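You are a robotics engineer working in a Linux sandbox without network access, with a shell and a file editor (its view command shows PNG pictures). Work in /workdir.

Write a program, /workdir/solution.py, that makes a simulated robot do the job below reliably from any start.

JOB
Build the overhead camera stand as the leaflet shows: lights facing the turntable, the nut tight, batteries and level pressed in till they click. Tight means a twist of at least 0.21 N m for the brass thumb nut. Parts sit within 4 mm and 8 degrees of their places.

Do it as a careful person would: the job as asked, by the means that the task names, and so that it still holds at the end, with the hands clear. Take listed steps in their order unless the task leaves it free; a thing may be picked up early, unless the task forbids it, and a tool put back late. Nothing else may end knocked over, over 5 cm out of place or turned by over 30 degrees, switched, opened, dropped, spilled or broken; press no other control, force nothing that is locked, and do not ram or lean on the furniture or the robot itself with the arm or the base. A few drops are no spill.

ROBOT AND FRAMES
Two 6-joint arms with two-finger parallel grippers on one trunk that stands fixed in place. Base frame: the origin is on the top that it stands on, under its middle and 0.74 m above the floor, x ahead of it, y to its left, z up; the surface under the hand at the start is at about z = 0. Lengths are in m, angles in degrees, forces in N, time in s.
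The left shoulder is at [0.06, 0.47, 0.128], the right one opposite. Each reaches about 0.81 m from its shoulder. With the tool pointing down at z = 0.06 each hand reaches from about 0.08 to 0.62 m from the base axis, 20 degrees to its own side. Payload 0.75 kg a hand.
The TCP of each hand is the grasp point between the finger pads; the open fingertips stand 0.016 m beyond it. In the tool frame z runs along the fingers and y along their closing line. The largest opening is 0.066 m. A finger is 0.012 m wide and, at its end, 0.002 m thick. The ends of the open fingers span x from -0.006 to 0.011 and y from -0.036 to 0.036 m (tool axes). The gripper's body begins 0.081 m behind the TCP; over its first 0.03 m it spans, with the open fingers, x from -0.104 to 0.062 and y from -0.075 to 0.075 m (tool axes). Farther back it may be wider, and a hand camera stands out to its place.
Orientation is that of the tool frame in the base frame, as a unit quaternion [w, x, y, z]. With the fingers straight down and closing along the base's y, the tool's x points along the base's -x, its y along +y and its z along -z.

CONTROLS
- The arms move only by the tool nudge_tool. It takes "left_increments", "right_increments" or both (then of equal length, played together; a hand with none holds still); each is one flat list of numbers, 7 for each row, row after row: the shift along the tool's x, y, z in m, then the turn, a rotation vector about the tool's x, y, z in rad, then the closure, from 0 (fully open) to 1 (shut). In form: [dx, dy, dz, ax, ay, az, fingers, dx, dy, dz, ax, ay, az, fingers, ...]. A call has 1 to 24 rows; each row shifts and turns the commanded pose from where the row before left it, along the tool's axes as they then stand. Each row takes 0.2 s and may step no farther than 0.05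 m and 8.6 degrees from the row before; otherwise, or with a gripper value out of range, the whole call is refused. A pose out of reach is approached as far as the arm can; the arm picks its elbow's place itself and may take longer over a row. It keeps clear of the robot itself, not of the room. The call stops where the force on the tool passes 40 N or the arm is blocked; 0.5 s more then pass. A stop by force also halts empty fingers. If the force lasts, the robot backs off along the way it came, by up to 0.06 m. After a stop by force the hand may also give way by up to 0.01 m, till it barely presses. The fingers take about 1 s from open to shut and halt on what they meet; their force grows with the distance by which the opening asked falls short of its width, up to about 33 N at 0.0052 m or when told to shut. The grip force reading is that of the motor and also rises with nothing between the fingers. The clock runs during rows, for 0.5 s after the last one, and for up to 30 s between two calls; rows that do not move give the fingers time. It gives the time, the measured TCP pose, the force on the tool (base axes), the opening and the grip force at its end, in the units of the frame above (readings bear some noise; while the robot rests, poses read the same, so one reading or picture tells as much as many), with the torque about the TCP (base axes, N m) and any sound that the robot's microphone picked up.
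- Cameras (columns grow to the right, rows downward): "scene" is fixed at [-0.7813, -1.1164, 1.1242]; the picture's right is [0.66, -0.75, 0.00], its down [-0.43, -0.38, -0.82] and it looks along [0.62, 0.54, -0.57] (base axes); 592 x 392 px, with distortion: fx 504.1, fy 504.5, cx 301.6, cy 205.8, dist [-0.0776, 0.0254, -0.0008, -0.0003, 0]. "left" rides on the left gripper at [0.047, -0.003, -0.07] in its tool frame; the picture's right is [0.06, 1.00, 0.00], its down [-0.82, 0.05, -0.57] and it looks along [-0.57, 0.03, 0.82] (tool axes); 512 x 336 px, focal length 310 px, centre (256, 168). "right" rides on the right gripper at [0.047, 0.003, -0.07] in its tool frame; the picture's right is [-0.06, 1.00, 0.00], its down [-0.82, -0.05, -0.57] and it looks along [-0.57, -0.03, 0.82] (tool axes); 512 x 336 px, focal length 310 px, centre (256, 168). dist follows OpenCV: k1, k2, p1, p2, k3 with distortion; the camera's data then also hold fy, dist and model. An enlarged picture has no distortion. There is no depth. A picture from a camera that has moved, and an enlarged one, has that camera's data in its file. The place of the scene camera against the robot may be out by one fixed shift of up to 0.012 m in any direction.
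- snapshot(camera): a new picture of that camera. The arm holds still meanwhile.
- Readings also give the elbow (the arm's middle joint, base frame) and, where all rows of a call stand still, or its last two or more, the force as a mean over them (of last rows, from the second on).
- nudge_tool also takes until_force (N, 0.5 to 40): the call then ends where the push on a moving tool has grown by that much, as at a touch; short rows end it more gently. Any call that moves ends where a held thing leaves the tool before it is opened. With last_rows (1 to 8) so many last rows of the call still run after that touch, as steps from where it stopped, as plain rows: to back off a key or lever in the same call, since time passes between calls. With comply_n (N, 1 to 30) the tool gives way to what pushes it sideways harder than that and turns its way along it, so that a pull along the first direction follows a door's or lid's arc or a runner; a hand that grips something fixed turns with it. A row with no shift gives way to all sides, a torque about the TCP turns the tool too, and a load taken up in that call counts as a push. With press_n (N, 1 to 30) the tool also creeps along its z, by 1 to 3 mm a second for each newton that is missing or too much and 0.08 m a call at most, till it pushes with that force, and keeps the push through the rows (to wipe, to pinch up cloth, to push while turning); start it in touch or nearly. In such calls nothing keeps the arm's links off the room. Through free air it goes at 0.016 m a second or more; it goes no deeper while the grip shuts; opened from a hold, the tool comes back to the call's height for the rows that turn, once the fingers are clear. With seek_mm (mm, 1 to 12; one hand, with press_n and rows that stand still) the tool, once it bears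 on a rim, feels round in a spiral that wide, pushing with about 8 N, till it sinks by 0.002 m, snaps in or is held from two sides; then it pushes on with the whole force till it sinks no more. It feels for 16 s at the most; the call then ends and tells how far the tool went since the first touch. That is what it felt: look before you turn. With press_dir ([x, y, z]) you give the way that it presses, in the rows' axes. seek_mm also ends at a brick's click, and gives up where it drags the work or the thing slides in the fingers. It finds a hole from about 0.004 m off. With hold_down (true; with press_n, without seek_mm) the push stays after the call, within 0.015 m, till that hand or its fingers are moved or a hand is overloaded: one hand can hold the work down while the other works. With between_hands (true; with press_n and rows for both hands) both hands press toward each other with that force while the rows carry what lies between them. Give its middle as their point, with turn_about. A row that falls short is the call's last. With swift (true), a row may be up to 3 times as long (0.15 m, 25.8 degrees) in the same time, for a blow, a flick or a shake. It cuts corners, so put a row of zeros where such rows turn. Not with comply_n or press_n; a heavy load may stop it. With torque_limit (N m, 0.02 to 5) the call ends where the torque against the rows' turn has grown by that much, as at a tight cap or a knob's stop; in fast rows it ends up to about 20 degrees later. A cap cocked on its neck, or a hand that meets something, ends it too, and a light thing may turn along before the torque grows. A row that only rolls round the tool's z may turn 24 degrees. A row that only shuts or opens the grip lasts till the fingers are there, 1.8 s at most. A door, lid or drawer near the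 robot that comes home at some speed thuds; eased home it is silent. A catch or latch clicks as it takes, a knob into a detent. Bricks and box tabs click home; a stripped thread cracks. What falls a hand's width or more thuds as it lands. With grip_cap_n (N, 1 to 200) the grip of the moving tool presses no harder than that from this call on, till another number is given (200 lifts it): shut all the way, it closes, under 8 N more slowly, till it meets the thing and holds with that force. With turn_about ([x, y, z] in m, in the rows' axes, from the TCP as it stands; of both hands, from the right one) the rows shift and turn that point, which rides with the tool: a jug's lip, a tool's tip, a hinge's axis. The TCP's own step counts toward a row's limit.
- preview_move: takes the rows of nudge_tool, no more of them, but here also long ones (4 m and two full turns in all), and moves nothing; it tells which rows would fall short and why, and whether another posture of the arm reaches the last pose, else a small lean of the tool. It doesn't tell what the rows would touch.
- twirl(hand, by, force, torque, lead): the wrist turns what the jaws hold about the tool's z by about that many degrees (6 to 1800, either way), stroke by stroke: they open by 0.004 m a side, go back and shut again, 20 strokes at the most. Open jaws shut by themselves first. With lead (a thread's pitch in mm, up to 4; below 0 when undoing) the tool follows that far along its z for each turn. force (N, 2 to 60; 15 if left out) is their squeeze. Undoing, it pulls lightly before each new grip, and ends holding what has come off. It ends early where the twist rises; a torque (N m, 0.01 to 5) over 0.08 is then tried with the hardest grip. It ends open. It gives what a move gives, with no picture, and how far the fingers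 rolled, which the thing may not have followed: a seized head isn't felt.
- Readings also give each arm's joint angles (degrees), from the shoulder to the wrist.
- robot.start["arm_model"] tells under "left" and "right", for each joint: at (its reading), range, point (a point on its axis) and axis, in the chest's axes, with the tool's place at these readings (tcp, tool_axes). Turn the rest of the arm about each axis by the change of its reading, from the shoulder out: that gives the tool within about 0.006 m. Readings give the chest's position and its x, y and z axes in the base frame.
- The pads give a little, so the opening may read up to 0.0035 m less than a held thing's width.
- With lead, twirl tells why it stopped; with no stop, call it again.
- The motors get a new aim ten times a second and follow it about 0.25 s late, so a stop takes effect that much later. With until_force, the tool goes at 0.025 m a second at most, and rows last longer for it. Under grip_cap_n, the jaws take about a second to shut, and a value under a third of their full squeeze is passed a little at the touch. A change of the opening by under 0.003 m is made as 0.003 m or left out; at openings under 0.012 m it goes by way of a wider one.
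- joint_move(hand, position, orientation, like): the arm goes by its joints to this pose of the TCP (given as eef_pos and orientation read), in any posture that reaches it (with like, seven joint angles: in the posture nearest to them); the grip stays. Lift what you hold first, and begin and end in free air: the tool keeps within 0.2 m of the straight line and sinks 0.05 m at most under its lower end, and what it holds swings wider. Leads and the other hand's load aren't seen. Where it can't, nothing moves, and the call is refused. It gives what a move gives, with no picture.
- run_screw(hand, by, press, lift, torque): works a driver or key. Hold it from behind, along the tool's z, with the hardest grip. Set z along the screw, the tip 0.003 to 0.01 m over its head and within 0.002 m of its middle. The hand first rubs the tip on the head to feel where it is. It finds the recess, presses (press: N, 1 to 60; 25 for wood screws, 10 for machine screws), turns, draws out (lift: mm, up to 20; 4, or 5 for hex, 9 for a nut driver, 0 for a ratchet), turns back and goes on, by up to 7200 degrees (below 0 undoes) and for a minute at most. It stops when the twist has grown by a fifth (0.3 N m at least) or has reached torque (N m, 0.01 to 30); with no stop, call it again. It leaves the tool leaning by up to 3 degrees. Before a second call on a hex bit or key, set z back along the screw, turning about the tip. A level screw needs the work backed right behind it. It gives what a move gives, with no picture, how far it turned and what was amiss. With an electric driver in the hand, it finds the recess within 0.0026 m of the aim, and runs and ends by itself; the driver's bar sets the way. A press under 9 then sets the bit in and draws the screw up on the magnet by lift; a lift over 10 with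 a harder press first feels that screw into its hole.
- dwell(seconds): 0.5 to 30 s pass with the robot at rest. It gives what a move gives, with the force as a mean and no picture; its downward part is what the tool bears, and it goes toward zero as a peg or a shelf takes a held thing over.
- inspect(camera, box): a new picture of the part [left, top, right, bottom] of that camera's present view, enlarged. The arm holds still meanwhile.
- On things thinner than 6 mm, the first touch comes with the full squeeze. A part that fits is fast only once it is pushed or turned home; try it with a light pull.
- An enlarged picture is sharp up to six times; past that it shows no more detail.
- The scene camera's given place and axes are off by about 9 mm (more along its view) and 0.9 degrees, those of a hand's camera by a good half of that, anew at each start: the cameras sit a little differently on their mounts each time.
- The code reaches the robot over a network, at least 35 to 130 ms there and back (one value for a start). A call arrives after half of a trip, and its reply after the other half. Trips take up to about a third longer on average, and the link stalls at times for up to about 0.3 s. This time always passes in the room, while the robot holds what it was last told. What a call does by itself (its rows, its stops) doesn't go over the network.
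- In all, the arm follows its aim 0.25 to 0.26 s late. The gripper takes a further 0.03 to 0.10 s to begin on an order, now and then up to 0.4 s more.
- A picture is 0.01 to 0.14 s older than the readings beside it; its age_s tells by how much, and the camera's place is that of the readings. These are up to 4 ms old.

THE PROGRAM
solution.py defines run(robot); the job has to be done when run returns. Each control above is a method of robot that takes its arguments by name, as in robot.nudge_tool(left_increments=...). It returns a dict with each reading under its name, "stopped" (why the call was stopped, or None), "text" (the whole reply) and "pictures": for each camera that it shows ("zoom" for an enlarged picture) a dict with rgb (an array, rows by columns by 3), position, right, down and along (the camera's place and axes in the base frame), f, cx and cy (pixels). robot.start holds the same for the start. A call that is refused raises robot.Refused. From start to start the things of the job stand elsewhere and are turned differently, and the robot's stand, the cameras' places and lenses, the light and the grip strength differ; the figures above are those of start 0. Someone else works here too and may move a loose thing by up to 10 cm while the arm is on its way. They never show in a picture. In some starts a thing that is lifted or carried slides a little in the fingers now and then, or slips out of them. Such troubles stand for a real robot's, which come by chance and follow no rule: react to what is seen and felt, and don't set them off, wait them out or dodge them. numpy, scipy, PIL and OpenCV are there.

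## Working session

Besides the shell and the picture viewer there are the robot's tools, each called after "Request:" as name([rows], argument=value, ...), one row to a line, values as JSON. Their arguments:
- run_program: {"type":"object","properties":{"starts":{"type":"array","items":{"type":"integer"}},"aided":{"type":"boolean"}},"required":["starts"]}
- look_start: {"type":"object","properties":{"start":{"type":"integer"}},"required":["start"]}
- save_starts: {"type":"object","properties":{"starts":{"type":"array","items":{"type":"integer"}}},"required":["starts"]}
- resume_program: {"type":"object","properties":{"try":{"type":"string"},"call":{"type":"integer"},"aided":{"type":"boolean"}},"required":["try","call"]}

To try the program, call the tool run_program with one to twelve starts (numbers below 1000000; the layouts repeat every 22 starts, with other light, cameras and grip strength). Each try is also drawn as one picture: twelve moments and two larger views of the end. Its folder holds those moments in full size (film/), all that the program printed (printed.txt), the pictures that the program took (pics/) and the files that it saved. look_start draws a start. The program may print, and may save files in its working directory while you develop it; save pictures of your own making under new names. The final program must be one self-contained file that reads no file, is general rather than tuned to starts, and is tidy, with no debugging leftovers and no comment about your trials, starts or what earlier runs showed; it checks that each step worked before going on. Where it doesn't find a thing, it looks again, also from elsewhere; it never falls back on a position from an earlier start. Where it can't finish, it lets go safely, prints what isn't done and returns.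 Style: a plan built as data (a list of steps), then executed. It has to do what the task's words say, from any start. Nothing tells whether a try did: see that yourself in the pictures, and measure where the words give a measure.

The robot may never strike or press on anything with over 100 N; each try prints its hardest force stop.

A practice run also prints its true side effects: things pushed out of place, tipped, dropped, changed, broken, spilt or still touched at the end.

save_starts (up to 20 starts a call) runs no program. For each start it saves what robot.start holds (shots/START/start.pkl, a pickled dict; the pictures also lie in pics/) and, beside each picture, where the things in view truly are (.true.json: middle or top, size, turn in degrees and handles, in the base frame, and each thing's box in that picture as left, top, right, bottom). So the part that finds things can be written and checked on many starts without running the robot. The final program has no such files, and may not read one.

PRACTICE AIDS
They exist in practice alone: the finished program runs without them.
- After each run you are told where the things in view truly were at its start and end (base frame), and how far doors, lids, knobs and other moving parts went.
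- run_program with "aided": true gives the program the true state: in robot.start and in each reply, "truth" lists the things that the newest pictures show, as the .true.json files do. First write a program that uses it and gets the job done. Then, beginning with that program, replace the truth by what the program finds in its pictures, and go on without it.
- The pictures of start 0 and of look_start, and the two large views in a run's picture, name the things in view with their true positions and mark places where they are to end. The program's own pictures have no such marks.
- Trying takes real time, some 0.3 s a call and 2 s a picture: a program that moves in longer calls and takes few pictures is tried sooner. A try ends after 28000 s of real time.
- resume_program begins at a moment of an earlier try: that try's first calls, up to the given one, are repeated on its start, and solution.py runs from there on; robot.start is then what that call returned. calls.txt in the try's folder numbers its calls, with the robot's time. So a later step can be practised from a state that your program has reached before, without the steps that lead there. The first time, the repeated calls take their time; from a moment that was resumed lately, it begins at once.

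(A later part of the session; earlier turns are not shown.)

```bash
cd /workdir && cat src/k_skills.py src/l_nut.py
```

```text
# ---------------------------------------------------------------- taking, passing on and setting down


class Missing(Trouble):
    """A thing isn't where it was thought to be."""

    def __init__(self, thing):
        super().__init__(f"the {thing.name} is not where it was")
        self.thing = thing


def belied(thing, sightings):
    support, seen = support_of(thing, sightings)
    return support < 0.4 and seen > 60


def confirm(cell, pictures, things, point):
    """Fits the things, with what they stand on and what is near the point; they have to be there."""
    wanted = {frame for thing in things + cell.near(point, 60) for frame in thing.lineage() if isinstance(frame, Thing)}
    unsure = [frame for thing in things for frame in thing.lineage()[::-1] if frame in wanted and not frame.built]
    for searched in (unsure, [frame for thing in things for frame in thing.lineage()[::-1] if frame in wanted]):
        sightings = cell.see(pictures, wanted, searched)
        missing = [thing for thing in things if belied(thing, sightings)]
        if not missing:
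            break
    else:
        raise Missing(missing[0])
    for thing in wanted:
        if not thing.built:
            thing.expected = thing.pose
    return sightings


def close_view(cell, arm, thing):
    return cell.shoot(arm, thing.middle(), 2.6 * thing.shape.reach + 60)


def close_in(arm, start, end):
    """Brings the open fingers round a thing, in another run if they stop too far off. Gives what they miss by."""
    for tries_left in (2, 1, 0):
        arm.run_in(start, end)
        miss = step_of(inverse(end) @ arm.frame.pose)
        if np.all(np.abs(miss[:3]) < [1.8, 1.5, 2.2]) or not tries_left:
            return miss
        arm.learn(0.7)
        arm.glide(start)


def take(cell, move, thing):
    """Grips a thing and lifts it, or takes it over from the other hand."""
    arm, grip, giver = move.arm, move.grip, cell.holder(thing)

    def short(distance):
        return thing.world() @ grip @ shift(z=-distance)

    if arm.gap < WIDEST - 3:
        arm.set_jaws(WIDEST)
    cell.travel(arm, arm.kinematics.solve(short(STAND_OFF)))
    confirm(cell, [close_view(cell, arm, thing)], [thing], thing.middle())
    arm.set_jaws(opening(move.width))
    points = carry(inverse(grip), thing.shape.edges.point)
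    entry = min(21 - points[np.abs(points[:, 0] - PAD[0]) < 22, 2].min(), 35)
    arm.settle(short(entry + 15), short(entry), PAD, 1.2)
    confirm(cell, [cell.shoot(arm)], [thing], thing.middle())
    miss = close_in(arm, short(entry + 15), short(0))
    arm.set_jaws(0)
    if not max(move.width - 4.5, 0.5) < arm.gap < move.width + 2:
        cell.shunned.append(short(0))
        let_go(arm, opening(move.width))
        raise Trouble(f"the fingers didn't close on the {thing.name}")
    if giver:
        let_go(giver, giver.gap + 14)
    grip = grip @ motion(miss * [1, 0, 1, 0, 1, 0])
    arm.held, thing.built = thing, False
    thing.anchor(inverse(grip), spread(IN_HAND, grip @ shift(*PAD)), arm.frame)
    if not giver:
        arm.glide(shift(z=LIFT) @ arm.goal_pose(), 6)


def let_go(arm, gap):
    """Opens the fingers and draws them back."""
    arm.held = None
    arm.set_jaws(gap)
    arm.glide(arm.goal_pose() @ shift(z=-STAND_OFF))


def set_down(cell, arm, pose):
    """Stands the held thing on the table."""
    thing = arm.held

    def over(height):
        return shift(z=height) @ pose @ inverse(thing.pose)

    cell.travel(arm, arm.kinematics.solve(over(40)))
    confirm(cell, [cell.shoot(arm)], [thing], thing.middle())
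    arm.settle(over(30), over(10), PAD, 1.5)
    arm.run_in(over(30), over(-2.5))
    thing.lie_at(shift(*(thing.middle() - carry(pose, thing.shape.middle))[:2]) @ pose)
    let_go(arm, arm.gap + 14)
    confirm(cell, [close_view(cell, arm, thing)], [thing], thing.middle())


def bring(cell, thing, goal, lift):
    """Gets a thing into a hand that can put it at goal. Gives that arm and the pose to put it in."""
    for _ in range(5):
        if not cell.holder(thing):
            take(cell, Route(cell, thing, goal, lift, False).best(), thing)
        move = Route(cell, thing, goal, lift, True).best()
        if move.to == "seat":
            return move.arm, move.pose
        if move.to == "table":
            set_down(cell, move.arm, move.pose)
        else:
            cell.travel(move.arm, move.arm.kinematics.solve(move.pose @ inverse(thing.pose)))
            take(cell, Route(cell, thing, goal, lift, False).best(), thing)
    raise Trouble(f"no grip that takes the {thing.name} to its place")


# ---------------------------------------------------------------- putting a part into its seat


class Fitting:
    """One hand lowers its part into a seat, whose mouth lies that much higher, while the other hand's camera watches."""

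    def __init__(self, cell, arm, seat, mouth):
        self.cell, self.arm, self.thing, self.seat, self.mouth = cell, arm, arm.held, seat, mouth
        self.watching = False

    def over(self, height):
        """The hand's pose with the part that high over its seat."""
        return shift(z=height) @ self.seat.world() @ inverse(self.thing.pose)

    def offset(self):
        return step_of(inverse(self.seat.world()) @ self.thing.world())

    def mating_points(self):
        """Points on the part's lower end and on the rim that it goes into."""
        radius = np.linalg.norm(self.thing.shape.corners[:, :2], axis=1).max() + 8
        own = self.thing.shape.edges.point
        own = own[(own[:, 2] < 25 + max(self.mouth - self.offset()[2], 0)) & (np.linalg.norm(own[:, :2], axis=1) < 60)]
        rim = carry(inverse(self.seat.pose), self.seat.parent.shape.edges.point)
        rim = rim[(np.linalg.norm(rim[:, :2], axis=1) < radius) & (rim[:, 2] > self.mouth - 15)]
        return np.vstack([carry(frame.world(), points[np.linspace(0, len(points) - 1, 24).astype(int)])
                          for frame, points in ((self.thing, own), (self.seat, rim))])

    def look(self):
        """Measures the part against its seat from three sides."""
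        cell, observer, points = self.cell, self.arm.peer, self.mating_points()
        field = 1.5 * self.thing.shape.reach + 140
        pictures = [cell.shoot(observer, points.mean(0), field)] if self.watching else []
        for _ in range(2 - len(pictures)):
            pictures += filter(None, [cell.observe([observer], points, pictures, field)])
        self.watching = bool(pictures)
        confirm(cell, pictures + [cell.shoot(self.arm)], [self.thing, self.seat.parent], points.mean(0))

    def line_up(self):
        """Rehearses the way down, ending just over the mouth, until it leads to the mouth's middle."""
        start, tip = self.mouth + 22, self.thing.pose[:3, 3]
        self.arm.settle(self.over(start), self.over(self.mouth + 8), tip, 1.5)
        for _ in range(3):
            before = self.offset()
            self.look()
            sure = np.linalg.norm((self.offset() - before)[:3]) < 3
            self.arm.settle(self.over(start), self.over(self.mouth + (4 if sure else 6)), tip, 0.6, 5)
            if sure:
                return

    def wiggle(self, height):
        """Circles a little with a light push, so that the part finds its way in."""
        around = turn("z", np.arange(0, 721, 45))[:, :3, 0] * (3.5 * np.sin(np.linspace(0, np.pi, 17)) ** 0.7)[:, None]
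        self.arm.move(self.arm.joints_for(shift(*around.T) @ self.over(height)))

    def enter(self):
        """Gets the part's lower end into the mouth."""
        inside = max(self.mouth - 6, -2)
        for _ in range(5):
            self.line_up()
            self.arm.run_in(self.over(self.mouth + 22), self.over(inside))
            if self.offset()[2] > self.mouth - 3:
                self.wiggle(inside)
            self.look()
            offset = self.offset()
            if offset[2] < self.mouth - 2.5 and np.linalg.norm(offset[:2]) < 2:
                return
            self.arm.glide(shift(z=self.mouth + 22 - inside) @ self.arm.goal_pose())
        raise Trouble(f"the {self.thing.name} doesn't go in")

    def lower(self, catch):
        """Goes on down to the height where a catch or thread begins, unless the part sticks before."""
        height = max(self.mouth - 6, -2)
        while height > catch - 2:
            height = max(height - 8, catch - 2)
            self.arm.glide(self.over(height), 4)
            if self.offset()[2] > max(height, catch) + 3.5:
                self.wiggle(height)
            if self.offset()[2] > max(height, catch) + 6:
                return

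    def release(self, rest):
        """Lets go and looks where the part has come to lie; it is expected at the height rest."""
        pose = self.seat.pose @ shift(z=(max(self.offset()[2], rest) + rest) / 2)
        self.thing.anchor(pose, spread((0.8, 0.8, 2 + (self.offset()[2] - rest) ** 2 / 9, 1.5, 1.5, 2)), self.seat.parent)
        let_go(self.arm, self.arm.gap + 12)
        self.look()

    def seated(self):
        offset = self.offset()
        return np.linalg.norm(offset[:2]) < 2.5 and offset[2] < 2 and np.linalg.norm(offset[3:5]) < 5
# ---------------------------------------------------------------- running the nut down

STROKE_STEP = 5
TIGHT, SURE_TWIST, AMPLE_TWIST = 0.21, 0.28, 0.32  # N m


def best_stroke(cell, axis, nut):
    """The arm, and its hand's poses about the nut's axis, for the best clockwise stroke from flat to flat."""
    strokes = []
    for arm in cell.arms:
        obstacles = cell.obstacles(arm, [nut], alone=True)
        for grip, _, _ in grips("y", NUT_FLATS, [(0, 0, 10.5)], tilts=range(0, 41, 8)):
            hands = turn("z", np.arange(0, -720, -STROKE_STEP)) @ grip
            joints = arm.kinematics.solve(axis @ hands)
            fine = arm.leeway(joints) > 6
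            if fine.any():
                fine[fine] = cell.room(arm, joints[fine], opening(NUT_FLATS), obstacles, enough=6) > 3
            fine[:-1] &= np.abs(np.diff(joints, axis=0)).max(1) < 3 * STROKE_STEP
            for first in range(0, len(hands) // 2, 30 // STROKE_STEP):
                angle = (np.argmin(np.r_[fine[first:], False]) - 1) * STROKE_STEP // 30 * 30
                if angle > 0:
                    stroke = slice(first, first + angle // STROKE_STEP + 1)
                    cost = 200 / angle + (180 - lean(grip)) / 30 + np.mean(12 / arm.leeway(joints[stroke]))
                    strokes.append((cost, arm, hands[stroke]))
    if not strokes:
        raise Trouble("no hand can turn the nut")
    return min(strokes, key=lambda stroke: stroke[0])[1:]


def stroke(arm, axis, length, earlier):
    """Turns the gripped nut until the stroke ends, the twist is ample or the fingers slip.

    The twist is what the hand reads beyond its readings in the earlier strokes. Gives the angle and the highest twist.
    """
    arm.goal = 0.3 * arm.goal + 0.7 * arm.joints()
    arm.set_jaws(0)
    grip, gap, centre = inverse(axis) @ arm.goal_pose(), arm.gap, carry(inverse(arm.frame.pose), axis[:3, 3])
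    if not NUT_FLATS - 3 < gap < NUT_FLATS + 2:
        return 0, 0.0
    angle, twist, peak, readings = 0, 0.0, 0.0, []
    while angle < length and peak < AMPLE_TWIST and (peak < TIGHT or twist > peak - 0.1):
        step = min(12 if twist < 0.07 else 3, length - angle)
        angle += step
        arm.lean_on(PAD, -5 * UP)
        stopped = arm.follow(arm.joints_for(axis @ turn("z", [step / 2 - angle, -angle]) @ grip))
        reading = (arm.torque + np.cross((arm.frame.pose - axis)[:3, 3] / 1000, arm.force))[2]
        readings.append((angle, reading))
        twist = reading - np.median([np.interp(angle, *each) for each in earlier]) if earlier else 0.0
        peak = max(peak, twist)
        aside = np.linalg.norm((carry(arm.frame.pose, centre) - axis[:3, 3])[:2])
        if stopped or abs(arm.gap - gap) > 1.2 or aside > 4:
            break
    if angle == length:
        earlier.append(np.transpose(readings))
    return angle, peak


def tighten(cell, nut, seat):
    """Runs the nut down to its seat on the column, stroke by stroke, till it takes the twist that is asked."""
    def axis():
        return nut.outer() @ shift(z=nut.pose[2, 3]) @ turn("z", heading(nut.pose))

    arm, hands = best_stroke(cell, axis(), nut)
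    length, back = (len(hands) - 1) * STROKE_STEP, shift(z=-20)
    cell.travel(arm, arm.kinematics.solve(axis() @ hands[0] @ shift(z=-STAND_OFF)))
    arm.set_jaws(opening(NUT_FLATS))
    confirm(cell, [close_view(cell, arm, nut)], [nut], nut.middle())
    arm.settle(axis() @ hands[0] @ back @ back, axis() @ hands[0] @ back, PAD, 1.2)
    watching, earlier, unseen, stalls = cell.observe([arm.peer], carry(nut.world(), nut.shape.corners)), [], 0, 0
    for _ in range(4000 // length + 4):
        close_in(arm, axis() @ hands[0] @ back, axis() @ hands[0])
        angle, twist = stroke(arm, axis(), length, earlier)
        arm.strain = np.zeros(6)
        arm.move([arm.goal])
        arm.set_jaws(opening(NUT_FLATS))
        arm.glide(arm.goal_pose() @ back)
        unseen += angle
        if unseen > 230 or angle < length or twist > TIGHT:
            nut.anchor(nut.pose @ turn("z", -(angle % 30)), spread((0.4, 0.4, 1.5, 1, 1, 8)), nut.parent)
            pictures = [close_view(cell, each, nut) for each in (cell.arms if watching else [arm])]
            confirm(cell, pictures, [nut], nut.middle())
            unseen, down = 0, (nut.pose - seat)[2, 3] < 1.5
            stalls += angle < length
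            if down and twist > (SURE_TWIST if stalls < 3 else TIGHT):
                arm.glide(arm.goal_pose() @ back)
                return
            if stalls > 5:
                break
        arm.move(arm.joints_for(axis() @ hands[round(angle / STROKE_STEP)::-3] @ back))
    raise Trouble("the nut doesn't come tight")
```

```bash
cd /workdir && cat tools/harness.py tools/truthcell.py tools/core.py tools/lg.sh; cat /tmp/f1.py /tmp/f3.py
```

```text
"""dev harness: logging robot, picture sheets, checkpoints"""
import sys,time,os; sys.path.insert(0,'/workdir/tools')
import core
from truthcell import *
LOG=open('log.txt','w')
def log(*a): print(*a,file=LOG,flush=True)
class Spy:
    def __init__(s,robot,calls=0): s.robot=robot; s.start=robot.start; s.n=calls; s.last=robot.start; s.truths=[robot.start.get('truth') or []]; s.t=robot.start['t']
    def __getattr__(s,name):
        f=getattr(s.robot,name)
        if not callable(f) or name=='Refused': return f
        def call(**k):
            r=f(**k); s.n+=1
            if r.get('truth'): s.truths.append(r['truth'])
            if 't' in r and 'left_eef_pos' in r:
                s.last=r; s.t=r['t']
                extra=[l for l in r['text'].split('\n') if not any(l.startswith(p) for p in('t:','left_','right_','chest'))]
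                if r['stopped'] or any(w in r['text'] for w in('sound','short','heard','commanded')): log('   !',s.n,name,r['stopped'],'|'.join(extra)[:400])
            return r
        return call
_see=core.Cell.see; COUNT=[0]; SAVE=[True]
def see(self,pictures,wanted,fresh=()):
    with open(f'see{COUNT[0]+1:03d}.pkl','wb') as f: P(f).dump((self,pictures,wanted,fresh))
    t=time.time(); before={th:th.pose.copy() for th in wanted}; S=_see(self,pictures,wanted,fresh); COUNT[0]+=1
    txt=' '.join('%s %.2f/%d d%s'%(th.name.split()[-1],*support_of(th,S),np.round(step_of(inverse(before[th])@th.pose),1).tolist()) for th in wanted if support_of(th,S)[1]>30)
    log('   see',COUNT[0],'%.1fs'%(time.time()-t),txt,'eyes',[np.round(step_of(inverse(p.eye.parent.expected)@p.eye.parent.pose),1).tolist() for p in pictures])
    if SAVE[0]: sheet([(255*(p.rgb/255.)**.6).astype(np.uint8) for p in pictures]+[overlay(p,S,1) for p in pictures],f'./see{COUNT[0]:03d}.jpg',len(pictures))
    return S
core.Cell.see=see
_settle=core.Arm.settle
def settle(self,start,pose,tip,*a):
    n=self.robot.n; r=_settle(self,start,pose,tip,*a)
    log('   settle',self.hand,self.robot.n-n,'calls miss',carry(self.frame.pose,tip)-carry(pose,tip),'ang %.2f'%gap_between(self.frame.pose,pose)[1],'bias',self.bias,'fric',self.friction); return r
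core.Arm.settle=settle
def traced(cls,name):
    f=getattr(cls,name)
    def g(self,*a):
        r=f(self,*a); R=self.arm.robot.last
        log('  ',name,'call',self.arm.robot.n,'off',self.offset().round(1),'F',R[self.arm.hand+'_wrist_force'],'gap %.1f'%self.arm.gap); return r
    setattr(cls,name,g)
_press=core.Arm.press
def press(self,tip):
    f=self.follow; s=self.frame.pose
    def follow(*a,**k):
        r=f(*a,**k); log('      push',(carry(self.frame.pose,tip)-carry(s,tip)).round(1),self.force,'gap %.1f'%self.gap); return r
    self.follow=follow
    try: r=_press(self,tip)
    finally: del self.follow
    log('   pressed',r); return r
core.Arm.press=press
for n in 'look line_up wiggle enter lower release'.split(): traced(core.Fitting,n)
_take=core.take
def take(cell,m,th):
    log('  take',th.name,m.arm.hand,'to',m.to,'tilt %.0f'%(180-lean(th.world()@m.grip)),'pad',carry(m.grip,PAD).round(0),'call',cell.robot.n); _take(cell,m,th); log('  took gap',m.arm.gap)
core.take=take
_ri=core.Arm.run_in
def run_in(self,start,end,*a):
    r=_ri(self,start,end,*a); log('      run',(carry(self.frame.pose,PAD)-carry(end,PAD)).round(1)); return r
core.Arm.run_in=run_in
def checkpoint(spy,name,state):
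    with open(f'cp_{name}.pkl','wb') as f: P(f).dump(state)
    log('== checkpoint',name,'call',spy.n,'t',spy.t)
def truth_start(spy):
    cell=Cell(spy)
    for arm in cell.arms:
        arm.follow([arm.motors+[0,-14,0,0,0,0]]); arm.reset_aim(PARKED)
    covs=[]; SV=[]
    for arm in cell.arms:
        pics=[]
        for w,r in ((3,168),(30,168),(57,168),(84,168),(110,168),(15,90),(3,0)):
            arm.move([np.array([w,-15,75,0,85,r])]); arm.learn(.4); pics.append(cell.shoot(arm)); SV.append((arm.hand,arm.motors,pics[-1].rgb,pics[-1].f,pics[-1].centre))
        covs.append(fit_mount(arm,pics[:3])); arm.move([PARKED])
    T=merge(spy.truths); log(len(T),[t['name'] for t in T])
    fill(cell,T); keep=cell.things; cell.things=[cell.base]
    cell.fixtures.append((Shape(box(600,2000,(0,270),at=(560,0)),spacing=500),np.eye(4))); 
    fx=cell.sightings
    def sg(p,w): return [s for s in fx(p,w) if s.shape is not cell.fixtures[-1][0]]
    cell.sightings=sg; B=cell.base.pose.copy(); calibrate(cell,covs); del cell.sightings; cell.fixtures.pop()
    log('cal',[a.offsets for a in cell.arms],step_of(inverse(B)@cell.base.pose)); cell.things=keep
    pickle.dump((SV,T,[(a.offsets,a.mount) for a in cell.arms],cell.base.pose,spy.start),open('survey.pkl','wb'))
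    x0=max(carry(t.world(),t.shape.corners)[:,0].max() for t in cell.things if abs(t.middle()[1])<250)+15
    cell.fixtures+=[(Shape(taper((x0,x0+200,-350,350,0),(x0+150,x0+200,-350,350,270)),spacing=100),np.eye(4)),(Shape(box(2000,100,(0,900),at=(0,740)),box(2000,100,(0,900),at=(0,-760)),spacing=500),np.eye(4))]
    cell.table=(-50,x0,-600,600); cell.base.built=True
    return cell
_stroke=core.stroke
def stroke(arm,axis,length,earlier):
    f=arm.follow; rows=[]
    def follow(*a,**k):
        r=f(*a,**k); rows.append('%.2f'%(arm.torque+np.cross((arm.frame.pose-axis)[:3,3]/1000,arm.force))[2]); return r
    arm.follow=follow
    try: r=_stroke(arm,axis,length,earlier)
    finally: del arm.follow
    log('  stroke',arm.hand,length,'tilt %.0f'%(180-lean(arm.frame.pose)),'z %.1f'%axis[2,3],'->',r[0],'peak %.2f'%r[1],'gap %.1f'%arm.gap,' '.join(rows)); return r
core.stroke=stroke
"""dev: build a Cell from truth lists"""
import sys; sys.path.insert(0,'/workdir/tools')
from core import *
KINDS={k.name:k for k in list(globals().values()) if isinstance(k,Kind)}
class FakeRobot:
    def __init__(s,start): s.start=start
def merge(lists):
    T=[]
    for L in lists:
        for t in L:
            if not any(u['name']==t['name'] and np.linalg.norm(np.subtract(u['centre'],t['centre']))<.01 for u in T): T.append(t)
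    return T
def saved_truth(k): return merge([json.load(open(f))['things'] for f in glob.glob(f'/workdir/shots/{k}/pics/*.true.json')])
def truth_pose(t):
    kind=KINDS[t['name']]; c=np.array(t['centre'])*1000; R=turn('z',t['yaw']+(180 if kind in(LIGHT,BRACKET) else 0))
    if kind is BATTERY and t['tilt']>45: R=R@LYING
    m=kind.shape.middle.copy()
    if kind is BASE: m[2]=30.5
    return shift(*c)@R@shift(*-m)
def fill(cell,T):
    by=lambda n:[t for t in T if t['name']==n]
    def add(kind,pose,parent=None):
        th=Thing(kind,pose)
        if parent: th.anchor(pose,spread((1,1,.3,1.5,1.5,2)),parent)
        else: th.lie_at(pose)
        cell.things.append(th); return th
    for t in T:
        k=KINDS.get(t['name'])
        if k in(BASE,TURNTABLE,LIGHT,BATTERY,BRACKET,NUT,CAMERA,LEVEL):
            P=truth_pose(t); P[2,3]=k.resting(np.block([[P[:3,:3],np.zeros((3,1))],[np.zeros(3),1]]))[2,3] if k is not BASE else 0
            th=add(k,P)
            if k is BASE: cell.base=th
    p=[np.array(t['centre'][:2])*1000 for t in by('light post')]; d=p[1]-p[0]
    block=add(BLOCK,shift(*(p[0]+p[1])/2)@turn('z',np.degrees(np.arctan2(d[1],d[0]))))
    for k,x in((POST,-55),(COLUMN,0),(POST,55)): add(k,shift(x,0,6),block)
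    b=by('black bounce card')[0]; c=np.array(b['centre'][:2])*1000; d=c-np.array(by('daylight diffuser')[0]['centre'][:2])*1000
    R=turn('z',b['yaw']); R=R if R[:2,1]@d>0 else R@turn('z',180)
    rack=add(RACK,shift(*c)@R@shift(y=-66))
    for k,y in((DIFFUSER,-66),(DIFFUSER,-22),(WHITE_CARD,22),(BLACK_CARD,66)): add(k,shift(0,y,6),rack)

Picture.__getstate__=lambda s:{k:v for k,v in s.__dict__.items() if k not in('smooth','distances')}
Picture.arm=None
SHAPES={'S'+k.name:k.shape for k in KINDS.values()}; SHAPES.update({'K'+k.name:k for k in KINDS.values()})
SHAPES.update(HAND=HAND,LOWER=LOWER_ARM,TOP=TOP_ARM,FOOT=FOOT,MAST=MAST,F1=FINGERS[1],F2=FINGERS[-1]); IDS={id(v):k for k,v in SHAPES.items()}
class P(pickle.Pickler):
    def persistent_id(s,o): return 'robot' if type(o).__name__=='Spy' else IDS.get(id(o))
def restore(spy,path):
    class U(pickle.Unpickler):
        def persistent_load(s,i): return spy if i=='robot' else SHAPES[i]
    return U(open(path,'rb')).load()
"""dev: load src modules (a..upto) into one namespace"""
import glob, os, pickle, sys, json
import numpy as np, cv2
from PIL import Image
np.set_printoptions(precision=2,suppress=True,linewidth=200)
for _f in sorted(glob.glob('/workdir/src/[a-z]_*.py')):
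    exec(compile(open(_f).read(),_f,'exec'),globals())
def overlay(pic, sightings, scale=2, gamma=0.6, crop=None):
    im=(255*(pic.rgb/255.)**gamma).astype(np.uint8)
    im=cv2.resize(im,None,fx=scale,fy=scale,interpolation=cv2.INTER_CUBIC)
    cols=[(255,0,0),(0,255,0),(0,120,255),(255,255,0),(255,0,255),(0,255,255)]
    k=0
    for s in sightings:
        if s.picture is not pic or not s.fitted: continue
        t=s.find_trace(sightings)
        for u,v in t.pixel:
            x,y=int((u+.5)*scale),int((v+.5)*scale)
            im[y:y+1,x:x+1]=cols[k%6]
            if scale>=2: im[y:y+2,x:x+2]=cols[k%6]
        k+=1
    return im
def sheet(ims,out,cols=3,labels=None,scale=1.0):
    h=max(i.shape[0] for i in ims); w=max(i.shape[1] for i in ims)
    M=np.zeros((h*((len(ims)+cols-1)//cols),w*cols,3),np.uint8)
    for k,i in enumerate(ims):
        i=np.ascontiguousarray(i).copy()
        if labels: cv2.putText(i,str(labels[k]),(4,16),cv2.FONT_HERSHEY_SIMPLEX,0.5,(255,255,0),1,cv2.LINE_AA)
        M[(k//cols)*h:(k//cols)*h+i.shape[0],(k%cols)*w:(k%cols)*w+i.shape[1]]=i
    if scale!=1: M=cv2.resize(M,None,fx=scale,fy=scale,interpolation=cv2.INTER_AREA)
    Image.fromarray(M).save(out if '/' in out else '/workdir/pics/'+out)
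#!/bin/bash
# lg.sh RUN FROMPATTERN [N]: compact log
awk "/$2/{f=1} f" /workdir/runs/$1/log.txt | sed -e 's/, /,/g' -e 's/  */ /g' -e 's/ eyes.*//' -e 's/\[ /[/g' -e 's/ \]/]/g' | awk '/^ run/{printf "%s",substr($0,5); r=1; next} {if(r)printf "\n"; r=0; print}' | grep -v -E "^ (settle|enter|release|line_up)|File|~~|^ +(r=f|self\.|f\.)" | cut -c1-${4:-210} | head -${3:-80}
import sys,time; sys.path.insert(0,'/workdir/tools')
from truthcell import *
import core
def fresh(k,calibrated=True):
    ref,pics=restore(None,f'/tmp/fit{k}.pkl'); cell=copy(ref); cell.things=[]; cell.set_table(-2000,2000,-2000,2000)
    for a in cell.arms: a.table_tone=np.zeros(3)
    for p in pics:
        p.arm=a=cell.arms[p.hand=='right']; p.eye.parent.anchor(a.kinematics.forward(p.motors+(a.offsets if calibrated else 0)),HAND_DOUBT)
    return ref,cell,pics[:5]+pics[7:12],pics[14:]
def compare(th,ref):
    c=[]
    for r in ref.things:
        if r.kind is th.kind:
            tw=th.kind.twins if th.kind not in(TURNTABLE,LEVEL) else turn('z',np.arange(0,360,2))
            c.append((np.linalg.norm(th.middle()-r.middle()),gap_between(th.world()@tw,r.world())[1].min()))
    return '%.1f/%.0f'%min(c) if c else str(th.middle().round())+'%.0f'%heading(th.pose)
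if __name__=='__main__':
  for k in map(int,sys.argv[1:]):
    ref,cell,sv,cal=fresh(k); t=time.time()
    for a in cell.arms: balance(cell,a,[p for p in sv if p.arm is a])
    find_table(cell,sv); print(k,cell.table,'%.1fs'%(time.time()-t),end=' ')
    ev=[Evidence(cell,p) for p in sv]; print('%.1fs'%(time.time()-t))
    for kind,contents in [(BASE,[])]+STOCK:
        th=Thing(kind,np.eye(4)); cell.things+=[th]+[Thing(c,p,spread((1,1,.3,1.5,1.5,2)),th) for c,p in contents]; t=time.time()
        rests=[BATTERY.resting(LYING)] if kind is BATTERY else [np.eye(4)]; ok=False
        for n,spot in zip(range(3),spots(cell,kind,ev,min(carry(rests[0],kind.shape.middle)[2],25))):
            ok=locate(cell,th,ev,spot,rests)
            if ok: break
        if ok:
            for e in ev:
                for m in cell.family(th): e.explain(m)
            print('  ',kind.name.split()[-1],n,compare(th,ref),'%.1fs'%(time.time()-t),end=';')
        else: print('  ',kind.name,'NOT FOUND',end=';'); cell.things=[x for x in cell.things if th not in x.lineage()]
    print()
    with open(f'/tmp/found{k}.pkl','wb') as f: P(f).dump((cell,sv,cal))
exec(open('/tmp/f1.py').read().split("if __name__")[0])
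_so=core.Silhouette.climb
def climb(self,*a):
    r=_so(self,*a); s,t=self.rate(r[:1]); print('[q %.2f'%(s[0]/max(t[0],1)),end=''); return r
core.Silhouette.climb=climb
_l=core.locate
def loc(cell,th,ev,*a):
    r=_l(cell,th,ev,*a)
    if r:
        S=cell.sightings([e.picture for e in ev],cell.family(th)); S2=[s for s in S if s.fitted]
        for s in S2: s.find_trace(S)
        S2=[s for s in S2 if len(s.trace.point)>3]; w=[(s.trace.weight,s.match(2)) for s in S2]
        print(' s %.2f'%(sum(a@(c/(1+(o/1.2)**4)) for a,(o,c) in w)/sum(a.sum() for a,_ in w)),end='')
    print(']' if r else ' no]',end=''); return r
core.locate=loc
for k in map(int,sys.argv[1:]):
    for h in (0,1):
        ref,cell,sv,cal=fresh(k,False)
        for a in cell.arms: balance(cell,a,[p for p in sv if p.arm is a])
        find_table(cell,sv); ok=find_base(cell,sv[5*h:5*h+5]); print(k,h,[int(x) for x in cell.table],ok,compare(cell.base,ref))
    ref,cell,sv,cal=fresh(k)
    for a in cell.arms: balance(cell,a,[p for p in sv if p.arm is a])
    find_table(cell,sv); cell.things=[ref.base]; cell.base=ref.base; take_stock(cell,sv); print(' '.join(compare(t,ref) for t in cell.things[2:] if t.parent is None))
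```

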